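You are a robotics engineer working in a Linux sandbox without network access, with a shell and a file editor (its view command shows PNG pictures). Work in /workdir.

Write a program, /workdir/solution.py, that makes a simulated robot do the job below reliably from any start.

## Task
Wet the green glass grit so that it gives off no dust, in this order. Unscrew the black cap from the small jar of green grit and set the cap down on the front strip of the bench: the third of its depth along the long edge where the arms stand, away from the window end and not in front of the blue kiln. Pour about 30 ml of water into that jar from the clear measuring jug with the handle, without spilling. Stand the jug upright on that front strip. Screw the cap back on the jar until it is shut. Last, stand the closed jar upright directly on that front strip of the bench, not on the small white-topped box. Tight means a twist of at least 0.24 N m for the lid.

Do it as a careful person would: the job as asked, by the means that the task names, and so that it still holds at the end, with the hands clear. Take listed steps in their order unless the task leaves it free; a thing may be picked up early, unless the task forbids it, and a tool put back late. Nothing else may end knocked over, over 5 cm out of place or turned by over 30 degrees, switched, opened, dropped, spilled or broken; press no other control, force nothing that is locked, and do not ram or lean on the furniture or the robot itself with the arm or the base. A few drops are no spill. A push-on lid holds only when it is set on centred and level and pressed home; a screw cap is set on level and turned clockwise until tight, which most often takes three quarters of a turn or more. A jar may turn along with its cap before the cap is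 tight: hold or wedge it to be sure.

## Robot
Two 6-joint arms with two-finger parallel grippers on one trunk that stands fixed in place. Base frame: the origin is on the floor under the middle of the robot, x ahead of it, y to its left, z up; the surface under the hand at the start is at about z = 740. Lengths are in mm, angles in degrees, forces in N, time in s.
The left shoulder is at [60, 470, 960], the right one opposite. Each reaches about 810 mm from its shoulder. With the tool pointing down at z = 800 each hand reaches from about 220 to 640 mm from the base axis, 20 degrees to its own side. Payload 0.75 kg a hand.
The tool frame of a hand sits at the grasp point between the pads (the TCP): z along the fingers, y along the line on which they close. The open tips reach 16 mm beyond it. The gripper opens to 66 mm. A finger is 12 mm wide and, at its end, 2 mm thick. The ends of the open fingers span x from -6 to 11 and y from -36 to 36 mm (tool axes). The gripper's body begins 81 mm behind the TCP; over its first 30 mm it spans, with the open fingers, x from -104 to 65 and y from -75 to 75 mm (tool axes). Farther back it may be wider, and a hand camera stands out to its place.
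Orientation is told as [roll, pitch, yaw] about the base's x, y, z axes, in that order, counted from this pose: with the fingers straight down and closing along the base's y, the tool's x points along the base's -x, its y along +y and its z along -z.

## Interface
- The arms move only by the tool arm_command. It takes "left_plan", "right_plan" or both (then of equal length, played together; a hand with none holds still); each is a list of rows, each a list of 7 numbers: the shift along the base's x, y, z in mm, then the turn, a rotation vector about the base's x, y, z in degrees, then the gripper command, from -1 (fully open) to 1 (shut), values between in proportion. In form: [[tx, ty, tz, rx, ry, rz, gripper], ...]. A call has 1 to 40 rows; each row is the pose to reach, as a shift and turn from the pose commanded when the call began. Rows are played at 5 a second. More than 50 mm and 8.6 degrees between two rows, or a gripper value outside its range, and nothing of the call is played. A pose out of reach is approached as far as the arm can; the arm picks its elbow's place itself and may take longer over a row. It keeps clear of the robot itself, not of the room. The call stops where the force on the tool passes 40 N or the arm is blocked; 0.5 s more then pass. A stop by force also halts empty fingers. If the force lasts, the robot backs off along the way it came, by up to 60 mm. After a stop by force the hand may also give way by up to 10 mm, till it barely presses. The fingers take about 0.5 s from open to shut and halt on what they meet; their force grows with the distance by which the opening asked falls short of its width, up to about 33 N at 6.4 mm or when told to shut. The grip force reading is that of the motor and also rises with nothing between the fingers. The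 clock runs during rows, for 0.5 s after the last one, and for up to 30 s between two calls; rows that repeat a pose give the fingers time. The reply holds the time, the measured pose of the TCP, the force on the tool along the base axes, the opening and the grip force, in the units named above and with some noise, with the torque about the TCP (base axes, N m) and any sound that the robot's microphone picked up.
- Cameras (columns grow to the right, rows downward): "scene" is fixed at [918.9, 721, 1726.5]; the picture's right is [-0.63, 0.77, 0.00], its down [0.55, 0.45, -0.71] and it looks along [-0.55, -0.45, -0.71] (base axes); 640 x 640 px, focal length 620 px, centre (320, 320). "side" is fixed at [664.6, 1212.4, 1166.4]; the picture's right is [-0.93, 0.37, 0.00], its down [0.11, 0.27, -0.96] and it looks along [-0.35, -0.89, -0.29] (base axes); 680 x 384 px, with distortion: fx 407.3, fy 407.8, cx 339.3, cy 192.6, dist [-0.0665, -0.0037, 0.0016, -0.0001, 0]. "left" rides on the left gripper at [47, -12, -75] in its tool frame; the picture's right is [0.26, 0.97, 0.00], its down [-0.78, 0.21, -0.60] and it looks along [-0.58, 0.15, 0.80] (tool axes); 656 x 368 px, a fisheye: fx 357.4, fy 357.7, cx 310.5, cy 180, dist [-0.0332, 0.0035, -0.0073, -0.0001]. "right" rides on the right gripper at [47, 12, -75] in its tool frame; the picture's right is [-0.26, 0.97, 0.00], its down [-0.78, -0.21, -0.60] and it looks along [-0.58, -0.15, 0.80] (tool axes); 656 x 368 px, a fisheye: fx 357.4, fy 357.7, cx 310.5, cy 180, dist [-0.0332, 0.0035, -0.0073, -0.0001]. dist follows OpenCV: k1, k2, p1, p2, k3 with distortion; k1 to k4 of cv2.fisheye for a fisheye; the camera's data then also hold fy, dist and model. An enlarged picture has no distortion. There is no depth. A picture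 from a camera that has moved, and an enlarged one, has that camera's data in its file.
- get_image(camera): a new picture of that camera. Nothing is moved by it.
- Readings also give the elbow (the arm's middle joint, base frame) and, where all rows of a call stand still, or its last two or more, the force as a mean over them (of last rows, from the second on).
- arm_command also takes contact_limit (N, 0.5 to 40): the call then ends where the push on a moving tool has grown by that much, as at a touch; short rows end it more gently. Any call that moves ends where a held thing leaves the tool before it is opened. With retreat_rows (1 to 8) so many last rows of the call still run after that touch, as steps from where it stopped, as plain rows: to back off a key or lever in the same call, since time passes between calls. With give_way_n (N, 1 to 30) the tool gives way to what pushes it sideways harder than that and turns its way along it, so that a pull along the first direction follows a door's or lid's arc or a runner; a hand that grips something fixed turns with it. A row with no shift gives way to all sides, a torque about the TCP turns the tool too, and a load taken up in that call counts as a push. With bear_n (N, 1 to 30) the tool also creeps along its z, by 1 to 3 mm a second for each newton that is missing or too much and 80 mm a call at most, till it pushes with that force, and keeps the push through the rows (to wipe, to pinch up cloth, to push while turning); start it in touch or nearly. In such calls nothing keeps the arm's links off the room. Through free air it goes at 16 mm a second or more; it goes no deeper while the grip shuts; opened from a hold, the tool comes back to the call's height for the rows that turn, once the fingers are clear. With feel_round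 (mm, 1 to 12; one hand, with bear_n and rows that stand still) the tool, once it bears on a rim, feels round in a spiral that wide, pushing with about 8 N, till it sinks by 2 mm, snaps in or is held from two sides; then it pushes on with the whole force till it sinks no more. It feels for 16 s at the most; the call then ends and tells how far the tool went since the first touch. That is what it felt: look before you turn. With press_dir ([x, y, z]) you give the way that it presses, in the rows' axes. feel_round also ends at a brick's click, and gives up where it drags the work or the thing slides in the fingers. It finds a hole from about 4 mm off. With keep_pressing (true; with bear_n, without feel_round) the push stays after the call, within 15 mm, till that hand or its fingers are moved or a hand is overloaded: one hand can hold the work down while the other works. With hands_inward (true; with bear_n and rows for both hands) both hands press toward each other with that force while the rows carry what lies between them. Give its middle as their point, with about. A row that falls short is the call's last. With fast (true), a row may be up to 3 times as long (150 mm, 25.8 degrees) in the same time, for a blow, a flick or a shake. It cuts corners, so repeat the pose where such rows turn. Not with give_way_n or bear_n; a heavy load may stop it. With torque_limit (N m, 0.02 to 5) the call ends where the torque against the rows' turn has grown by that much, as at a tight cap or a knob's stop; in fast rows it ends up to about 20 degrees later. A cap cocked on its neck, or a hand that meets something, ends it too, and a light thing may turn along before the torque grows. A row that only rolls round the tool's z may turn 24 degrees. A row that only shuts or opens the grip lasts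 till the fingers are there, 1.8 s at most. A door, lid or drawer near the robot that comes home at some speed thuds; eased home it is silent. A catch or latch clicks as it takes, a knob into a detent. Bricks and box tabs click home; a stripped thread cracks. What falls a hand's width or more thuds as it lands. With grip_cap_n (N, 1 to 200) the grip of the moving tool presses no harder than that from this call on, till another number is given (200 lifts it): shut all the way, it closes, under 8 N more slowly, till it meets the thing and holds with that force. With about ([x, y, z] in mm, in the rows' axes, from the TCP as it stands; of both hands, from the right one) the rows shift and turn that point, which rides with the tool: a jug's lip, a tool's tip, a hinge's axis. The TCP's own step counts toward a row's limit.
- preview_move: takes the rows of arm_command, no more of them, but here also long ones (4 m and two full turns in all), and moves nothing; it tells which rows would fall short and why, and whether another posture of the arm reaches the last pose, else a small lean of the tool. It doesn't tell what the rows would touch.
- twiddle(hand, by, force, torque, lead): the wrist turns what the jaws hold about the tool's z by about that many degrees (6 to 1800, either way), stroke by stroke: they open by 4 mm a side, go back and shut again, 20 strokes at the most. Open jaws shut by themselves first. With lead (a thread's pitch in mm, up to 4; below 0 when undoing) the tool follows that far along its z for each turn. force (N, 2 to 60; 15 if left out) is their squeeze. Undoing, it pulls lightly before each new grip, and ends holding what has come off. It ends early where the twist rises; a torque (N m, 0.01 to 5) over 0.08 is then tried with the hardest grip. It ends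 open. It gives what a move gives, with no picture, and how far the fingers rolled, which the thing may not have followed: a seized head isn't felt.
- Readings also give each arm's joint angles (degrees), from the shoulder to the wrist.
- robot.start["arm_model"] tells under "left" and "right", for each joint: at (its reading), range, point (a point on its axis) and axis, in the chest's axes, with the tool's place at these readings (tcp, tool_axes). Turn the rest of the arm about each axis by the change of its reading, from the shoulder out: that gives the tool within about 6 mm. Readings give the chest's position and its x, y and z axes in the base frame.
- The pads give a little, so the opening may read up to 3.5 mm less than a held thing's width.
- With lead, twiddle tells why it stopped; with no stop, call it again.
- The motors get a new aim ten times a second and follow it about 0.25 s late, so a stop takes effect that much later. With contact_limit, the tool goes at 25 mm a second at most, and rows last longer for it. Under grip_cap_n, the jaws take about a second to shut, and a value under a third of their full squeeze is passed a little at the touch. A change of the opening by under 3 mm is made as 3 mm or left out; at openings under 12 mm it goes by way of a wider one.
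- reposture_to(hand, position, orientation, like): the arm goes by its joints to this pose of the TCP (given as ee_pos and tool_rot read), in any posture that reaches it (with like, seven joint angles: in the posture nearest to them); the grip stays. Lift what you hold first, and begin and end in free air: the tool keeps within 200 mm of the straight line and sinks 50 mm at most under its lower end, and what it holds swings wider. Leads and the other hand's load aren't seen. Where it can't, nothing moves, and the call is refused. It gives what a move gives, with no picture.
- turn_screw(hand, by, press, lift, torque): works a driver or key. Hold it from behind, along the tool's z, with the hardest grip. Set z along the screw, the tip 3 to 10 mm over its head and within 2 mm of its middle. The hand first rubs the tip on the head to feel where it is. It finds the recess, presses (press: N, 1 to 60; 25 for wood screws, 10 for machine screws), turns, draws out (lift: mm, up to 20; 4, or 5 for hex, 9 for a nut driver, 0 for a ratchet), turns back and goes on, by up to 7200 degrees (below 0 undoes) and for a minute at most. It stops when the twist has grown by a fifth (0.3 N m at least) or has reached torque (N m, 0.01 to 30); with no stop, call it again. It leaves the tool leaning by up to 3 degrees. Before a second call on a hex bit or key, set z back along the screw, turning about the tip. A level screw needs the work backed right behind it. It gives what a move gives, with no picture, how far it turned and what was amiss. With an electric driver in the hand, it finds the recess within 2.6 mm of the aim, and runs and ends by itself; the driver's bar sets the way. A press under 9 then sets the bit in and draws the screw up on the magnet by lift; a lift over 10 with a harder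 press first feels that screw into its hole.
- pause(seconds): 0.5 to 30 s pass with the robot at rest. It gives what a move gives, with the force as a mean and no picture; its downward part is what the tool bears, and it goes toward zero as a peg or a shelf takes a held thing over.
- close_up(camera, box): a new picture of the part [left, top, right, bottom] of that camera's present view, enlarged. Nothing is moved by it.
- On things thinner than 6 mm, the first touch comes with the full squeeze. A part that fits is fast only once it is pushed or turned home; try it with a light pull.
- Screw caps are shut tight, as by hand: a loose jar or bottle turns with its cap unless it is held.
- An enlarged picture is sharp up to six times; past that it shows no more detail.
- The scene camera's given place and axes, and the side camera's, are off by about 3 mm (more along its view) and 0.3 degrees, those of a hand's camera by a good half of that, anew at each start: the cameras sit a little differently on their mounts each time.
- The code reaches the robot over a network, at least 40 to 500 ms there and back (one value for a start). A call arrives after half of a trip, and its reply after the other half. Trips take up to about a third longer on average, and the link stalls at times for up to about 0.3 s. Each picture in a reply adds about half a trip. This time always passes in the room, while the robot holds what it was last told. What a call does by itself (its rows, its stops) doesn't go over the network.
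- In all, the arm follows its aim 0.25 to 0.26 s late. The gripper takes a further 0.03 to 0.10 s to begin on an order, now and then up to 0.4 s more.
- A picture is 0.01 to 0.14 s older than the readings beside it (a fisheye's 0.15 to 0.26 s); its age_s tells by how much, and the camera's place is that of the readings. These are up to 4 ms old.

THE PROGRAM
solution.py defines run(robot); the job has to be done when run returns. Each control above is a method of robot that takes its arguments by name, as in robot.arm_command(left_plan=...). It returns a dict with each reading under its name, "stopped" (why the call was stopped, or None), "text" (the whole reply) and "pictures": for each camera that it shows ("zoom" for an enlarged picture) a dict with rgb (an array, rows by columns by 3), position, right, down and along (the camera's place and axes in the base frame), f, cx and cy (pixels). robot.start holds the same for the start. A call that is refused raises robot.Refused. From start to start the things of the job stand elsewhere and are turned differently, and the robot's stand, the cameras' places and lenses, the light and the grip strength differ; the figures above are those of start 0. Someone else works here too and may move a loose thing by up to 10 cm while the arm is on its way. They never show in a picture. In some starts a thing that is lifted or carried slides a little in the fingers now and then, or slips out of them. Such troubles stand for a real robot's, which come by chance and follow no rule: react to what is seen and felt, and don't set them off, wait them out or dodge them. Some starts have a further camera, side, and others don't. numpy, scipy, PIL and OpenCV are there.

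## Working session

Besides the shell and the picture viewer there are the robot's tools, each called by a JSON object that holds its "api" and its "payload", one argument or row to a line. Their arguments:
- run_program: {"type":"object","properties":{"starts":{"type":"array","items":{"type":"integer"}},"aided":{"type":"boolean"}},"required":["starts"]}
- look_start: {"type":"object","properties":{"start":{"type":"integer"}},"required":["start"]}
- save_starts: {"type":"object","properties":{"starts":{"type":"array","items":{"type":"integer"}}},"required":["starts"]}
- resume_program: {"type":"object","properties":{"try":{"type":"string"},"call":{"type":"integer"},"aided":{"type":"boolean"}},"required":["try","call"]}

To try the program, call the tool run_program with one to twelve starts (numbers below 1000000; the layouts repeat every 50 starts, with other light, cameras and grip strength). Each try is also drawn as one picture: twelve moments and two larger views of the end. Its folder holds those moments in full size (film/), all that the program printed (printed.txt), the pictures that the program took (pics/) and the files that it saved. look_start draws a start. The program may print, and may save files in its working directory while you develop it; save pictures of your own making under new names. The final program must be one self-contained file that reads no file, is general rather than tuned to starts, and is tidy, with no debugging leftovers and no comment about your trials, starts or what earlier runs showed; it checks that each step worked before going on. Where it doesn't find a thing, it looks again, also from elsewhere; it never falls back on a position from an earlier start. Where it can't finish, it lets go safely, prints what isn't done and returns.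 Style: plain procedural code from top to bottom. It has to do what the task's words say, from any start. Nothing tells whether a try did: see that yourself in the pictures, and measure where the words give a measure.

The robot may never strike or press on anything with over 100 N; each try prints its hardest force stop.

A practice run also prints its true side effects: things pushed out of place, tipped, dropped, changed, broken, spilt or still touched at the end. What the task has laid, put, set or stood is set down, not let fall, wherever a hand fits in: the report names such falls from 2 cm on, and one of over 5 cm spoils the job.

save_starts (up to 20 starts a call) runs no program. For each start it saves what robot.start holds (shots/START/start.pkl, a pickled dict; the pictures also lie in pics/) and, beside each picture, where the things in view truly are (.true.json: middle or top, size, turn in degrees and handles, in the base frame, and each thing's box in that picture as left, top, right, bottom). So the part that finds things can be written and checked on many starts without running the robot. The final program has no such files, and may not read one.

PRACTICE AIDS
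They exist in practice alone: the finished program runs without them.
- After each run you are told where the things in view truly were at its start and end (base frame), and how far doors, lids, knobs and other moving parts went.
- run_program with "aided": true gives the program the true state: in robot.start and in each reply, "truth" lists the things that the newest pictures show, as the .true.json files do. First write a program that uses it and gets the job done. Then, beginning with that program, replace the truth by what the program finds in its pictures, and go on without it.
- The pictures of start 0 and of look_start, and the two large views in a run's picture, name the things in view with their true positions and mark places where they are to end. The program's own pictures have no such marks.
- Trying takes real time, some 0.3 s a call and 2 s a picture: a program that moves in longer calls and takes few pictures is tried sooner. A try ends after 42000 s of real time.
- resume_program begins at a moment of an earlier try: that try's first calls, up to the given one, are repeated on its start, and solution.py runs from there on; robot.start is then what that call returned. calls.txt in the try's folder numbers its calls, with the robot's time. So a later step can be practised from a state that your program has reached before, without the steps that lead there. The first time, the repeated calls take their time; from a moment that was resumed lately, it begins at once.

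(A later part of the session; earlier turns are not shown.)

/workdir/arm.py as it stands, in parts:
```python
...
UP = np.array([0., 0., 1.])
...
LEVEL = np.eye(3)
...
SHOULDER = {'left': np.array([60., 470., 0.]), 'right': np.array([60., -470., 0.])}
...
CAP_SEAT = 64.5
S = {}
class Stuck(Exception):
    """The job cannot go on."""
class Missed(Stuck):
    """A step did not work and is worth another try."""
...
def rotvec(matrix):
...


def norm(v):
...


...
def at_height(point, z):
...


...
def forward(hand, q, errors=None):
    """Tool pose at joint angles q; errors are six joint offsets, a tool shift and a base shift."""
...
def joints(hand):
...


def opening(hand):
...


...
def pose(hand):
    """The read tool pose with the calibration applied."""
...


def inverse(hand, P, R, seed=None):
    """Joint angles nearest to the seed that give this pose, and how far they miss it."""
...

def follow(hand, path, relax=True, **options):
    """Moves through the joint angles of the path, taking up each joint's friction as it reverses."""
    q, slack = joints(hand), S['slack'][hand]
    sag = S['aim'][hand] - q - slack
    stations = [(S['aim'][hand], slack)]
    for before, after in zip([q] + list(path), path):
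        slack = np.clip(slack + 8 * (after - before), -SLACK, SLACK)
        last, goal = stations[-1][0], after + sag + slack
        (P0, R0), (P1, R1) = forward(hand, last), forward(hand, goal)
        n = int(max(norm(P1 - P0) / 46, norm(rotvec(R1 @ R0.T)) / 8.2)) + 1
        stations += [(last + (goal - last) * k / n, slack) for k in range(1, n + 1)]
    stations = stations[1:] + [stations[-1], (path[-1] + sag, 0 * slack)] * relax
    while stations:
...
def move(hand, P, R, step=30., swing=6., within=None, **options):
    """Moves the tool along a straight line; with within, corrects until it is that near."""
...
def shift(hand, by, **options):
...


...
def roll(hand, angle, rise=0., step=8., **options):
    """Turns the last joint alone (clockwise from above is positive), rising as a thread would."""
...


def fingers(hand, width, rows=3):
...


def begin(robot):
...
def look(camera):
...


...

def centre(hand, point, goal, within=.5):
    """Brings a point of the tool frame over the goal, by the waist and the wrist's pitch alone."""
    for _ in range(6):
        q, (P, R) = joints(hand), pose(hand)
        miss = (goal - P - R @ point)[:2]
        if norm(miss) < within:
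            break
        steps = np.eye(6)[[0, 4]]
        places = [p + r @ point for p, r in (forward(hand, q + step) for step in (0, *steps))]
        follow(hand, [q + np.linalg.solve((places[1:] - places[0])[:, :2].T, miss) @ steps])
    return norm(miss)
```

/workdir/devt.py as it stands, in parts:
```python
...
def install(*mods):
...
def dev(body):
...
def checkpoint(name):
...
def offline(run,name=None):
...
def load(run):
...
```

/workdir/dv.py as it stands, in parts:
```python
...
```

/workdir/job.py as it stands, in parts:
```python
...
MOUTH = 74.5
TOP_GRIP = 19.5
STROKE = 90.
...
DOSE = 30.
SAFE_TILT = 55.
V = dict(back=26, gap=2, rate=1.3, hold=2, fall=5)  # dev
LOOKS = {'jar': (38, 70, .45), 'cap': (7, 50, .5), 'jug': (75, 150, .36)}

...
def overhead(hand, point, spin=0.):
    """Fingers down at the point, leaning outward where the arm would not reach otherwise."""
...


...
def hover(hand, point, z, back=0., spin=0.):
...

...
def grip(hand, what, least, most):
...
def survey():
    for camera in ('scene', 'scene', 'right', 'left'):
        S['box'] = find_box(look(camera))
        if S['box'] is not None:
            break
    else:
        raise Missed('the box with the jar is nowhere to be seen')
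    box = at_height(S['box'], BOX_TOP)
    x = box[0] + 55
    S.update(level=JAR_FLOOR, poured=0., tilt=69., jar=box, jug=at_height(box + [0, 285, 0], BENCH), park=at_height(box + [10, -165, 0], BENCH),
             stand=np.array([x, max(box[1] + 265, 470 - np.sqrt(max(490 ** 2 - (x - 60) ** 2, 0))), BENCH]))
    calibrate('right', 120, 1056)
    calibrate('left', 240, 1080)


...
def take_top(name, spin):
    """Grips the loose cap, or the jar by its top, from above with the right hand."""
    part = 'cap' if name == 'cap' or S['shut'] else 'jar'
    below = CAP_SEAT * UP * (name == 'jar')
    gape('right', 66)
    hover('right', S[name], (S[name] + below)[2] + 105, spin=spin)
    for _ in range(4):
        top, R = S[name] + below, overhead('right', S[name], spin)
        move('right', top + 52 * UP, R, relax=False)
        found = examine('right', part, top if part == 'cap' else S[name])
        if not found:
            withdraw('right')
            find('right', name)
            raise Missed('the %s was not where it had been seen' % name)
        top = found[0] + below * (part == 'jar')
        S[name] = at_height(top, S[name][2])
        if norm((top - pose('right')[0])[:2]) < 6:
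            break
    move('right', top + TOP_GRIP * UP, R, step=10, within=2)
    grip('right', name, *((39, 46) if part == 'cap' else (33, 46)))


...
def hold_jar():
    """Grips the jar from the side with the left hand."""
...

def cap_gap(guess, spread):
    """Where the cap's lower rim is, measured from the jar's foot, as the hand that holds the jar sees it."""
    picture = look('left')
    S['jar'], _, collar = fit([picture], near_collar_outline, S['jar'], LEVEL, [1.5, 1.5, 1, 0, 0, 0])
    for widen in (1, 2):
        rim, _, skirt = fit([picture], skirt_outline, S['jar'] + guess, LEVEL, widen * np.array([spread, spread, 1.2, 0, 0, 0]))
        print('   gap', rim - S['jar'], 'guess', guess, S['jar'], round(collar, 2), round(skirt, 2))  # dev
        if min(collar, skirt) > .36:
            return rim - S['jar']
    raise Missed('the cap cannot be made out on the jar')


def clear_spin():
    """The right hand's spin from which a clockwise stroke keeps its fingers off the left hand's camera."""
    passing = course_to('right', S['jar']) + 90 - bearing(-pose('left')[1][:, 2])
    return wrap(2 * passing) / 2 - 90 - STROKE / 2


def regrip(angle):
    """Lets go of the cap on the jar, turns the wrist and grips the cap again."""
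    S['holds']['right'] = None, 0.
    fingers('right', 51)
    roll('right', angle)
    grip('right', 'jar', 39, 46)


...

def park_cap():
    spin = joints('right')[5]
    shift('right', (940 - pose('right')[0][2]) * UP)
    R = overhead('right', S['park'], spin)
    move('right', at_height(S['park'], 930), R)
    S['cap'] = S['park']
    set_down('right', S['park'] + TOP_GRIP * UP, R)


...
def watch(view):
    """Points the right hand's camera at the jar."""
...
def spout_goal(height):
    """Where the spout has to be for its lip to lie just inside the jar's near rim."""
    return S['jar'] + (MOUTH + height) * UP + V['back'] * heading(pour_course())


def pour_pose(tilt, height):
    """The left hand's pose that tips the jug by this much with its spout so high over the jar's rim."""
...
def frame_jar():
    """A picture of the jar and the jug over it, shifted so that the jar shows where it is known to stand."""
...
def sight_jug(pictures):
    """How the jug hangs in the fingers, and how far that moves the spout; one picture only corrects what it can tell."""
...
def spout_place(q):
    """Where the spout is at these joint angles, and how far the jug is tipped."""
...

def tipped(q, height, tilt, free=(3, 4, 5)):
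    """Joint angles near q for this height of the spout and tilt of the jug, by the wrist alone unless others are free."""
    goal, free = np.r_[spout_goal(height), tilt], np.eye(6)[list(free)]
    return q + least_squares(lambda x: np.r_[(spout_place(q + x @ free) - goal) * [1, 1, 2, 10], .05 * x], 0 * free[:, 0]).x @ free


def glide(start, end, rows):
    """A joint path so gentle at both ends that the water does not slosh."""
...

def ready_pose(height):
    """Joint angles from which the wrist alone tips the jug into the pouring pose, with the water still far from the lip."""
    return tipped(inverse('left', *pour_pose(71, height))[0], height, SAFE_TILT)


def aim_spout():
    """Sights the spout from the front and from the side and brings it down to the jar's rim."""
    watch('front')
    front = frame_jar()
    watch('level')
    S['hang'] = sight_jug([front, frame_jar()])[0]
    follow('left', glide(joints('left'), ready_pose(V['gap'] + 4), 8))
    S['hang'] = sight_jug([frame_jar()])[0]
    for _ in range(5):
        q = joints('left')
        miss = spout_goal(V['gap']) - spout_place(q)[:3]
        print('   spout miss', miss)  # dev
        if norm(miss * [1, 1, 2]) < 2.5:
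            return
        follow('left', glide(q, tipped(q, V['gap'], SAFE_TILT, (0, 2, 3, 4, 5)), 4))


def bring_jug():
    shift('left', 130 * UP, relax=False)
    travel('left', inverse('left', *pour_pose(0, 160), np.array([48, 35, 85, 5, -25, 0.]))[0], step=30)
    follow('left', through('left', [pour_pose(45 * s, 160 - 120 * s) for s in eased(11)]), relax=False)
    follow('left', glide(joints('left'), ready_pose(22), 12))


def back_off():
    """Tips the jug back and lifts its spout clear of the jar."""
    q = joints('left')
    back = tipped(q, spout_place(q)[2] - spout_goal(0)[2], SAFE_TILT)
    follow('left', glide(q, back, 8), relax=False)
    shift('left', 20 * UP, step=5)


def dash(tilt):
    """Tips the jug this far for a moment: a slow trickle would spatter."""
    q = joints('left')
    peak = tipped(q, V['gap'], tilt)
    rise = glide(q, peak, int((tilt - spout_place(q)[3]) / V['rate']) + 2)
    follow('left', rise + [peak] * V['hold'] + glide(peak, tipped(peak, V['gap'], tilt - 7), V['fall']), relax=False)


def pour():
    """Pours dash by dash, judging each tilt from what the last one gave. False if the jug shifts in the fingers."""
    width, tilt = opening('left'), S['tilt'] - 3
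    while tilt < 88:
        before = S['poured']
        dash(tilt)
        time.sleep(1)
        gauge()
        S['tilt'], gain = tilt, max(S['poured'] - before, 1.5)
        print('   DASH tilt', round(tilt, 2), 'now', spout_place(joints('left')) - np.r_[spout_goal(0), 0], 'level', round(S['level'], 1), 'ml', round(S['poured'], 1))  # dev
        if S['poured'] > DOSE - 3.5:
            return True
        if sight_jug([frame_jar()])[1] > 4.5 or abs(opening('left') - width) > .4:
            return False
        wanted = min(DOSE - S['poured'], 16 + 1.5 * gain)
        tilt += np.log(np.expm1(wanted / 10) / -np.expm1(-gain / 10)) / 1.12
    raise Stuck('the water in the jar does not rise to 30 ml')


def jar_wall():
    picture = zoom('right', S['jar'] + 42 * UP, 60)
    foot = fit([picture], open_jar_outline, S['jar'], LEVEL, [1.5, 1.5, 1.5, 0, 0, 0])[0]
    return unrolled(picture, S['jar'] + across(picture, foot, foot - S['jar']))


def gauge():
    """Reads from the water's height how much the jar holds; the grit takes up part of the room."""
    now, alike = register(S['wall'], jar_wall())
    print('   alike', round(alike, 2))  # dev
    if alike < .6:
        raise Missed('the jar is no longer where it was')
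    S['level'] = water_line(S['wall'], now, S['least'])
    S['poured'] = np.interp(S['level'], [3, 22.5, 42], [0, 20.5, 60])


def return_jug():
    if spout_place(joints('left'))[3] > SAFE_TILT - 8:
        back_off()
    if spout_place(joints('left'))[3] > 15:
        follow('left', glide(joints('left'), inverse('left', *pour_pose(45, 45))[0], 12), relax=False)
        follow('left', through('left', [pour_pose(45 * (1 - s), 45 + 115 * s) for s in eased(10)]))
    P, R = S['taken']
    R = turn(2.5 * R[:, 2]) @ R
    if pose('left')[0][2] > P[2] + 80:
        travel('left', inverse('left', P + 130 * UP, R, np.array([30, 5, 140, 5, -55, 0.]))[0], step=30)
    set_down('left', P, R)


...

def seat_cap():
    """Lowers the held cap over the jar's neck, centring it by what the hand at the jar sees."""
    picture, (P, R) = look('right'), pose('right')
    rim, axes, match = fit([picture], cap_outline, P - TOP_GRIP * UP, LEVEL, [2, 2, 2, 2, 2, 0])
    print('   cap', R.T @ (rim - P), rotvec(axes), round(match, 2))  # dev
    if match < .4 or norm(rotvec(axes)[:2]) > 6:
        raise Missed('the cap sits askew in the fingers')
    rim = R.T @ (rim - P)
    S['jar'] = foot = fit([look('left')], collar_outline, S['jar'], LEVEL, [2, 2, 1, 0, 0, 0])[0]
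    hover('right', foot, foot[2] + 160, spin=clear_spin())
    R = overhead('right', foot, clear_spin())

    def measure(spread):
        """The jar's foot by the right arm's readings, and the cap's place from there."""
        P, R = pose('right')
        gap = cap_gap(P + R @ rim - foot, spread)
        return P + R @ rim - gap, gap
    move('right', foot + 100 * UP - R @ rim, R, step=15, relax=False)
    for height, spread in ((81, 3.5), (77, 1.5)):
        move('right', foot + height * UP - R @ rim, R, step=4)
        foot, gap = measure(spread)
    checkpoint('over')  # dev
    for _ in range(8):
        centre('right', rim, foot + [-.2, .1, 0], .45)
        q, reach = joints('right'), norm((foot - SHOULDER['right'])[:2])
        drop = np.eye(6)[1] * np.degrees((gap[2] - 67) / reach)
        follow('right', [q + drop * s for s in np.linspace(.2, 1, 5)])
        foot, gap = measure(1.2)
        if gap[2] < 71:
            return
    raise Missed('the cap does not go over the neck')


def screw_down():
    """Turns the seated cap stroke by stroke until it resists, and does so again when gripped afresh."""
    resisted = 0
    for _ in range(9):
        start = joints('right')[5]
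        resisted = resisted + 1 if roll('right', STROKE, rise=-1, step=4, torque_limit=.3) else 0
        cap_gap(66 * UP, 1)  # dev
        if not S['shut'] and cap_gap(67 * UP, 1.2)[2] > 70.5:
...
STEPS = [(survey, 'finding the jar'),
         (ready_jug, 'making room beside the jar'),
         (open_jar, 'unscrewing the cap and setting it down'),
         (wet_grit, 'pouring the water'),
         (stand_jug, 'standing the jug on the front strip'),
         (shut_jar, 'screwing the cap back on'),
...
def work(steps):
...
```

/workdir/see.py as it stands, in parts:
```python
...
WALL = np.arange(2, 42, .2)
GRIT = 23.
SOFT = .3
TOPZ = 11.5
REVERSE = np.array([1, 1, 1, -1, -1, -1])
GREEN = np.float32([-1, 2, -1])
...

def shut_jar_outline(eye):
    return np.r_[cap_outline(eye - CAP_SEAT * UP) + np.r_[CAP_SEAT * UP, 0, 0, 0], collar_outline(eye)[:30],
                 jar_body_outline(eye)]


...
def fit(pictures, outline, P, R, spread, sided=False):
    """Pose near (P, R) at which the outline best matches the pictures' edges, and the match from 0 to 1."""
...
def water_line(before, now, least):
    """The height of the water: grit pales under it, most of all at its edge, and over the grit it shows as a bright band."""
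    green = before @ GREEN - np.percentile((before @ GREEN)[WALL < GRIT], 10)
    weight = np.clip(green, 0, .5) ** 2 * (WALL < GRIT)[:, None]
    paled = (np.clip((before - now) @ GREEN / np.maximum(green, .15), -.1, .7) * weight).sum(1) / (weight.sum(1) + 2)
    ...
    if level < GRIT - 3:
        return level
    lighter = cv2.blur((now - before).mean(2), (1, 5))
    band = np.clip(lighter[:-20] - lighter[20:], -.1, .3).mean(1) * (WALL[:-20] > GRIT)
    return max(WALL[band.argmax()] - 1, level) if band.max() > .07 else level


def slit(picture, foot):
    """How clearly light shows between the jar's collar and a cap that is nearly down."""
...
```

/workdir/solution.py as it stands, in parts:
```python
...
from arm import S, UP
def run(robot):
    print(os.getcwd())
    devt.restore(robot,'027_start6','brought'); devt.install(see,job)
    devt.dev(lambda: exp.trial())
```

View /workdir/view/a.png

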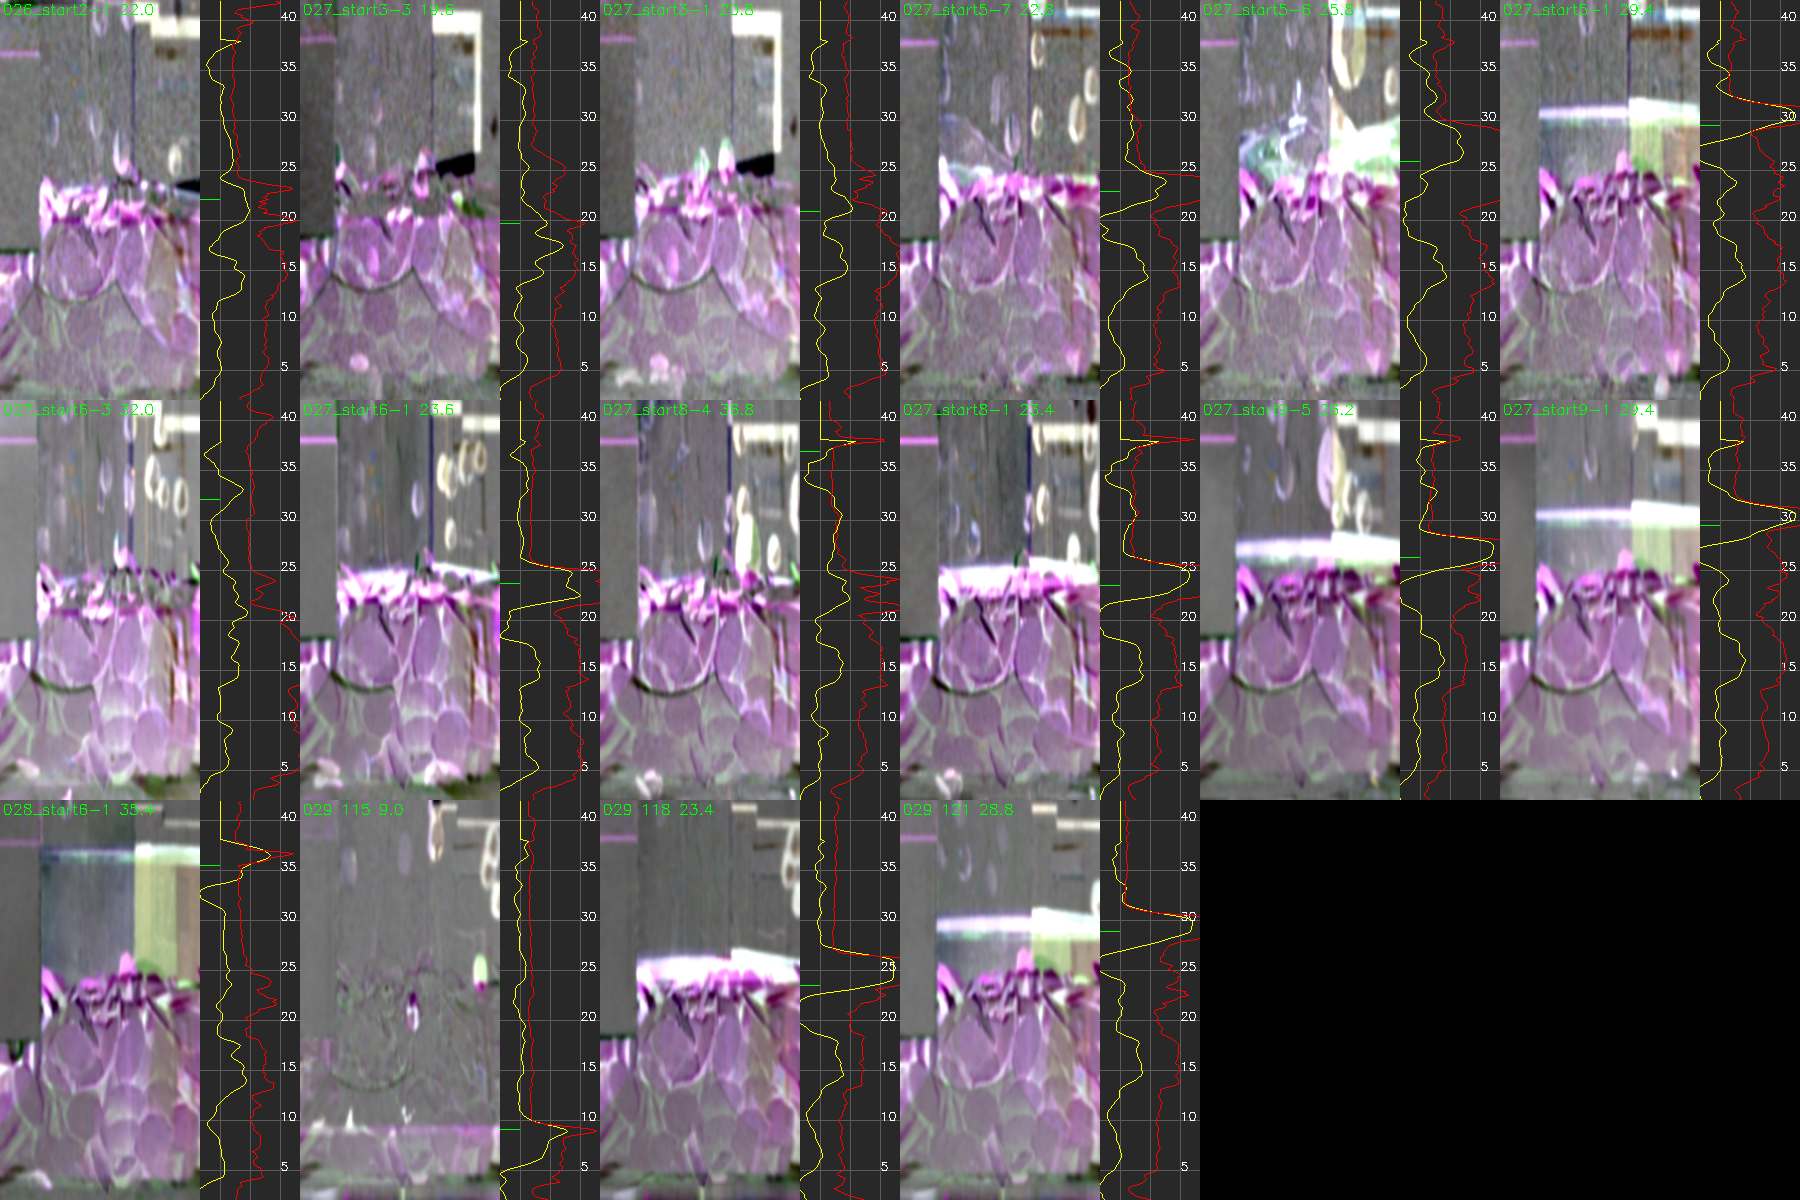

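```bash
cd /workdir; python3 - <<'E'
def rep(s,a,b):
    assert s.count(a)==1,(s.count(a),a)
    return s.replace(a,b)
s=open('see.py').read()
s=rep(s,"""    band = np.clip(lighter[:-20] - lighter[20:], -.1, .3).mean(1) * (WALL[:-20] > GRIT)
    return max(WALL[band.argmax()] - 1, level) if band.max() > .07 else level""","""    band = np.median(lighter[:-20] - lighter[20:], 1) * (WALL[:-20] > GRIT)
    return max(WALL[band.argmax()] - 1, level) if band.max() > .09 else level""")
s=s.replace("SOFT = .3\nTOPZ = 11.5\n","").replace("+ SOFT)","+ .3)").replace("TOPZ","11.5")
open('see.py','w').write(s)

s=open('arm.py').read()
s=rep(s,'''def follow(hand, path, relax=True, **options):
    """Moves through the joint angles of the path, taking up each joint's friction as it reverses."""
    q, slack = joints(hand), S['slack'][hand]
    sag = S['aim'][hand] - q - slack
''','''def sag_of(hand):
    """How far the command has to lead the joints for them to stay where they are."""
    return S['aim'][hand] - joints(hand) - S['slack'][hand]


def follow(hand, path, relax=True, sag=None, **options):
    """Moves through the joint angles of the path, taking up each joint's friction as it reverses."""
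    q, slack = joints(hand), S['slack'][hand]
    sag = sag_of(hand) if sag is None else sag
''')
a=s.index('def centre(')
s=s[:a]+'''def centre(hand, point, goal, within):
    """Brings a point of the tool frame to the goal by the waist, the wrist's pitch and, for the height, the elbow."""
    for _ in range(6):
        q, (P, R) = joints(hand), pose(hand)
        miss = goal - P - R @ point
        n = 2 if abs(miss[2]) < 1.5 else 3
        if n == 2 and norm(miss[:2]) < within:
            return
        steps = np.eye(6)[[0, 4, 2][:n]]
        places = [p + r @ point for p, r in (forward(hand, q + step) for step in (0, *steps))]
        follow(hand, [q + np.linalg.solve((places[1:] - places[0])[:, :n].T, miss[:n]) @ steps])
'''
open('arm.py','w').write(s)

s=open('job.py').read()
s=rep(s,"""V = dict(back=26, gap=2, rate=1.3, hold=2, fall=5)  # dev
""","""SETBACK = 23.5
CLEARANCE = 2.5
""")
s=s.replace("V['back']","SETBACK").replace("V['gap']","CLEARANCE").replace("V['rate']","1.3").replace("V['hold']","2").replace("V['fall']","5")
s=rep(s,"tilt=69.","tilt=66.")
s=rep(s,"""    move('right', top + TOP_GRIP * UP, R, step=10, within=2)
""","""    move('right', top + TOP_GRIP * UP, R, step=10, within=2)
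    S['sag'] = sag_of('right')
""")
a,b=s.index('def cap_gap('),s.index('def clear_spin')
s=s[:a]+'''def look_at_collar(spread):
    """A picture from the hand that holds the jar, which also tells where the jar now is."""
    picture = look('left')
    foot, _, match = fit([picture], near_collar_outline, S['jar'], LEVEL, [spread, spread, .8, 0, 0, 0], sided=True)
    print('   collar', foot, foot - S['jar'], round(match, 2))  # dev
    if match > .46:
        S['jar'] = foot
    return picture


def cap_gap(guess, spread):
    """Where the cap's lower rim is, measured from the jar's foot, or None."""
    picture = look_at_collar(min(spread, 2))
    for widen in (1, 2):
        rim, _, match = fit([picture], skirt_outline, S['jar'] + guess, LEVEL,
                            widen * np.array([spread, spread, 1.2, 0, 0, 0]), sided=True)
        print('   gap', rim - S['jar'], 'guess', guess, round(match, 2))  # dev
        if match > .38:
            return rim - S['jar']


'''+s[b:]
a,b=s.index('def regrip('),s.index('def park_cap')
s=s[:a]+'''def unload():
    """Takes back whatever push the right hand has built up on the cap."""
    follow('right', [joints('right')], sag=S['sag'])


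def regrip(spin, place):
    """Lets go of the cap on the jar, turns the wrist to this angle and grips the cap again at the place."""
    unload()
    S['holds']['right'] = None, 0.
    fingers('right', 51)
    roll('right', spin - joints('right')[5])
    centre('right', 0 * UP, place, 2)
    grip('right', 'jar', 39, 46)


def unscrew():
    """Undoes the cap stroke by stroke until it can be lifted off the neck."""
    hold_jar()
    take_top('jar', clear_spin() + STROKE)
    start, spin = pose('right')[0], joints('right')[5]
    roll('right', -16, step=2, relax=False)
    roll('right', 16 - STROKE, rise=1)
    for strokes in ((1, 2, 3), (3, 3), (3, 3)):
        for done in strokes:
            regrip(spin, start + .7 * done * UP)
            roll('right', -STROKE, rise=1)
        P, R = pose('right')
        move('right', P + 14 * UP, R, step=4)
        gap = cap_gap(pose('right')[0] - start + CAP_SEAT * UP, 2.5)
        if gap is not None and gap[2] > 70.5:
            S['shut'], S['cap'] = False, S['jar']
            S['holds']['right'] = 'cap', opening('right')
            return
        move('right', P, R, step=4)
    unload()
    raise Missed('the cap did not come off')


'''+s[b:]
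a,b=s.index('def ready_pose('),s.index('def bring_jug')
s=s[:a]+'''def ready_pose(height):
    """Joint angles from which the wrist alone tips the jug into the pouring pose, with the water still far from the lip."""
    return tipped(inverse('left', *pour_pose(71, CLEARANCE))[0], height, SAFE_TILT)


def aim_spout():
    """Sights the spout from the front and from the side and brings it down to the jar's rim."""
    watch('front')
    front = frame_jar()
    watch('level')
    S['hang'] = sight_jug([front, frame_jar()])[0]
    goal = ready_pose(16)
    for rows in (8, 3, 3, 3):
        follow('left', glide(joints('left'), goal, rows), relax=False)
        print('   arm miss', goal - joints('left'))  # dev
        if abs(goal - joints('left'))[:3].max() < .28:
            break
    follow('left', glide(joints('left'), tipped(joints('left'), CLEARANCE + 4, SAFE_TILT), 6))
    S['hang'] = sight_jug([frame_jar()])[0]


'''+s[b:]
s=rep(s,'''def tipped(q, height, tilt, free=(3, 4, 5)):
    """Joint angles near q for this height of the spout and tilt of the jug, by the wrist alone unless others are free."""
    goal, free = np.r_[spout_goal(height), tilt], np.eye(6)[list(free)]
    return q + least_squares(lambda x: np.r_[(spout_place(q + x @ free) - goal) * [1, 1, 2, 10], .05 * x], 0 * free[:, 0]).x @ free
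''','''def tipped(q, height, tilt):
    """The joint angles q with the wrist changed to give this height of the spout and tilt of the jug."""
    goal, wrist = np.r_[spout_goal(height), tilt], np.eye(6)[3:]

    def miss(x):
        return np.r_[(spout_place(q + x @ wrist) - goal) * [1, 1, 2, 10], .05 * x]
    return q + least_squares(miss, np.zeros(3)).x @ wrist
''')
s=rep(s,'''    back = tipped(q, spout_place(q)[2] - spout_goal(0)[2], SAFE_TILT)
    follow('left', glide(q, back, 8), relax=False)
    shift('left', 20 * UP, step=5)
''','''    back = tipped(q, spout_place(q)[2] - spout_goal(0)[2] + 3, SAFE_TILT)
    follow('left', glide(q, back, 8) + glide(back, tipped(back, 22, SAFE_TILT), 6), relax=False)
''')
a,b=s.index('def pour():'),s.index('def jar_wall')
s=s[:a]+'''def pour():
    """Pours dash by dash, judging each tilt from what the last one gave. False if the jug shifts in the fingers."""
    width, tilt, wanted = opening('left'), S['tilt'] - 3, 0.
    while tilt < 88:
        before = S['poured']
        dash(tilt)
        time.sleep(1)
        S['tilt'], S['poured'] = tilt, max(gauge(), before + wanted / 3 * (before > 15))
        print('   DASH tilt', round(tilt, 2), 'now', spout_place(joints('left')) - np.r_[spout_goal(0), 0], 'level', round(S['level'], 1), 'ml', round(S['poured'], 1))  # dev
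        if S['poured'] > DOSE - 3.5:
            return True
        if sight_jug([frame_jar()])[1] > 4.5 or abs(opening('left') - width) > .45:
            return False
        gain = max(S['poured'] - before, 1.5)
        wanted = min(DOSE - S['poured'], 16 + 1.5 * gain)
        tilt += np.log(np.expm1(wanted / 10) / -np.expm1(-gain / 10)) / 1.12
    raise Stuck('the water in the jar does not rise to 30 ml')


'''+s[b:]
s=rep(s,"    S['poured'] = np.interp(S['level'], [3, 22.5, 42], [0, 20.5, 60])","    return np.interp(S['level'], [3, 22.5, 42], [0, 20.5, 60])")
s=rep(s,"    if spout_place(joints('left'))[3] > SAFE_TILT - 8:\n        back_off()","    if spout_place(joints('left'))[3] > SAFE_TILT - 8:\n        back_off()")
a,b=s.index('def seat_cap('),s.index('def shut_jar')
s=s[:a]+'''def seat_cap():
    """Lowers the held cap over the jar's neck, centring it by what the hand at the jar sees; returns where to grip it."""
    picture, (P, R) = look('right'), pose('right')
    rim, axes, match = fit([picture], cap_outline, P - TOP_GRIP * UP, LEVEL, [2, 2, 2, 2, 2, 0])
    print('   cap', R.T @ (rim - P), rotvec(axes), round(match, 2))  # dev
    if match < .4 or norm(rotvec(axes)[:2]) > 6:
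        raise Missed('the cap sits askew in the fingers')
    rim = R.T @ (rim - P)
    S['jar'] = foot = fit([look('left')], collar_outline, S['jar'], LEVEL, [2, 2, 1, 0, 0, 0])[0]
    hover('right', foot, foot[2] + 160, spin=clear_spin())
    R = overhead('right', foot, clear_spin())

    def held_rim():
        P, R = pose('right')
        return P + R @ rim

    def measure(spread):
        gap = cap_gap(held_rim() - foot, spread)
        if gap is None:
            raise Missed('the cap cannot be made out over the jar')
        return gap
    move('right', foot + 100 * UP - R @ rim, R, step=15, relax=False)
    for height, spread in ((82, 3.5), (78, 1.5)):
        move('right', foot + height * UP - R @ rim, R, step=4)
        foot = held_rim() - measure(spread)
    S['sag'] = sag_of('right')
    checkpoint('over')  # dev
    for _ in range(8):
        centre('right', rim, foot + [0, 0, MOUTH + 2.5], .45)
        drop = np.eye(6)[1] * np.degrees(((held_rim() - foot)[2] - 67) / norm((foot - SHOULDER['right'])[:2]))
        follow('right', [joints('right') + drop * s for s in np.linspace(.2, 1, 5)])
        gap = measure(1.2)
        if gap[2] < 71:
            return at_height(pose('right')[0], foot[2] + CAP_SEAT + TOP_GRIP)
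        sight = S['jar'] + gap - S['view']['left']['position']
        foot = held_rim() - gap - sight * np.clip(MOUTH - gap[2], -2.5, 0) / sight[2]
        unload()
    raise Missed('the cap does not go over the neck')


def screw_down(place):
    """Turns the seated cap stroke by stroke until it resists, and does so again when gripped afresh."""
    spin, turned, resisted = joints('right')[5], 0, 0
    S['shut'] = True
    for _ in range(9):
        resisted = resisted + 1 if roll('right', STROKE, rise=-1, step=4, torque_limit=.3) else 0
        turned += joints('right')[5] - spin
        regrip(spin, place)
        if resisted == 2:
            break
    else:
        raise Missed('the cap does not get tight')
    checkpoint('tight')  # dev
    light = slit(look_at_collar(1), S['jar'])
    print('   turned', round(turned), 'slit', round(light, 2))  # dev
    if turned < 180 or light > .26:
        raise Missed('the cap jams before it is down')


'''+s[b:]
s=rep(s,"    seat_cap()\n    screw_down()\n","    screw_down(seat_cap())\n")
s+='''

def run(robot):
    begin(robot)
    work(STEPS)
'''
open('job.py','w').write(s)
E
python3 - <<'E'
import sys; sys.path.insert(0,'/workdir')
from dv import *
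D=pickle.load(open('/workdir/walls.pkl','rb'))
for name,before,now in D:
    lighter = cv2.blur((now - before).mean(2), (1, 5))
    band = np.median(lighter[:-20] - lighter[20:], 1) * (WALL[:-20] > GRIT)
    print(name,round(water_line(before,now,2.4),1),band.max().round(2),WALL[band.argmax()].round(1),(band*(abs(WALL[:-20]-WALL[band.argmax()])>4)).max().round(2))
E
```

```text
026_start2-1 20.0 0.08 37.8 0.02
027_start3-3 19.6 0.01 37.8 0.01
027_start3-1 20.8 0.03 24.4 0.02
027_start5-7 22.8 0.16 23.6 0.02
027_start5-6 25.2 0.15 26.2 0.03
027_start5-1 29.6 0.46 30.6 0.02
027_start6-3 20.6 0.03 33.2 0.01
027_start6-1 22.2 0.29 23.2 0.01
027_start8-4 36.8 0.14 37.8 0.03
027_start8-1 23.0 0.52 24.0 0.15
027_start9-5 26.0 0.51 27.0 0.03
027_start9-1 29.4 0.48 30.4 0.02
028_start6-1 35.4 0.19 36.4 0.02
029 115 9.0 0.01 24.0 0.0
029 118 24.0 0.64 25.0 0.01
029 121 28.4 0.5 29.4 0.01
```

```bash
cd /workdir; python3 - <<'E'
def rep(s,a,b):
    assert s.count(a)==1,(s.count(a),a)
    return s.replace(a,b)
s=open('see.py').read()
s=rep(s,"""    band = np.median(lighter[:-20] - lighter[20:], 1) * (WALL[:-20] > GRIT)
    return max(WALL[band.argmax()] - 1, level) if band.max() > .09 else level""","""    over = WALL[:-20] - GRIT
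    band = (np.median(lighter[:-20] - lighter[20:], 1) - .008 * over) * (over > 0)
    return max(WALL[band.argmax()] - 1, level) if band.max() > .06 else level""")
open('see.py','w').write(s)
E
python3 - <<'E'
import sys; sys.path.insert(0,'/workdir')
from dv import *
print([round(float(water_line(b,n,2.4)),1) for _,b,n in pickle.load(open('/workdir/walls.pkl','rb'))])
import job
devt.offline('029_start6')
for h in (22,16,6.5):
    q=job.ready_pose(h); print(h,q,job.spout_place(q)-np.r_[job.spout_goal(0),0])
q=job.tipped(q,6.5,55)
for t in (63,66,70,73,77):
    p=job.tipped(q,2.5,t); print(t,p,job.spout_place(p)-np.r_[job.spout_goal(0),0], 'mid',job.spout_place((p+q)/2)-np.r_[job.spout_goal(0),0])
E
cat > solution.py <<'E'
import sys,os; sys.path.insert(0,'/workdir')
import arm, see, job, devt
def run(robot):
    arm.begin(robot); devt.install(see,job); devt.dev(lambda: job.work(job.STEPS))
E
```

```text
[20.0, 19.6, 20.8, 22.8, 25.2, 29.6, 20.6, 22.2, 21.2, 23.0, 26.0, 29.4, 35.4, 9.0, 24.0, 28.4]
22 [  63.2   35.7   81.6   64.1  -42.2 -107.1] [  6.7 -10.2  20.1  55. ]
16 [  63.2   35.7   81.6   66.6  -41.7 -109. ] [ 4.7 -7.2 14.6 55. ]
6.5 [  63.2   35.7   81.6   70.7  -41.1 -112.1] [ 1.5 -2.4  6.  55. ]
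63 [  63.2   35.7   81.6   61.9  -38.9 -113.9] [ 0.1 -0.2  2.5 63. ] mid [ 0.7 -1.5  4.3 58.9]
66 [  63.2   35.7   81.6   57.9  -38.2 -113.9] [ 0.1 -0.2  2.5 66. ] mid [ 0.6 -1.6  4.4 60.3]
70 [  63.2   35.7   81.6   52.7  -37.3 -113.9] [ 0.1 -0.2  2.5 70. ] mid [ 0.4 -1.9  4.6 62.2]
73 [  63.2   35.7   81.6   48.8  -36.6 -113.7] [ 0.1 -0.2  2.5 73. ] mid [ 0.3 -2.1  4.8 63.6]
77 [  63.2   35.7   81.6   43.5  -35.7 -113.4] [ 0.1 -0.2  2.5 77. ] mid [ 0.2 -2.4  5.  65.5]
```

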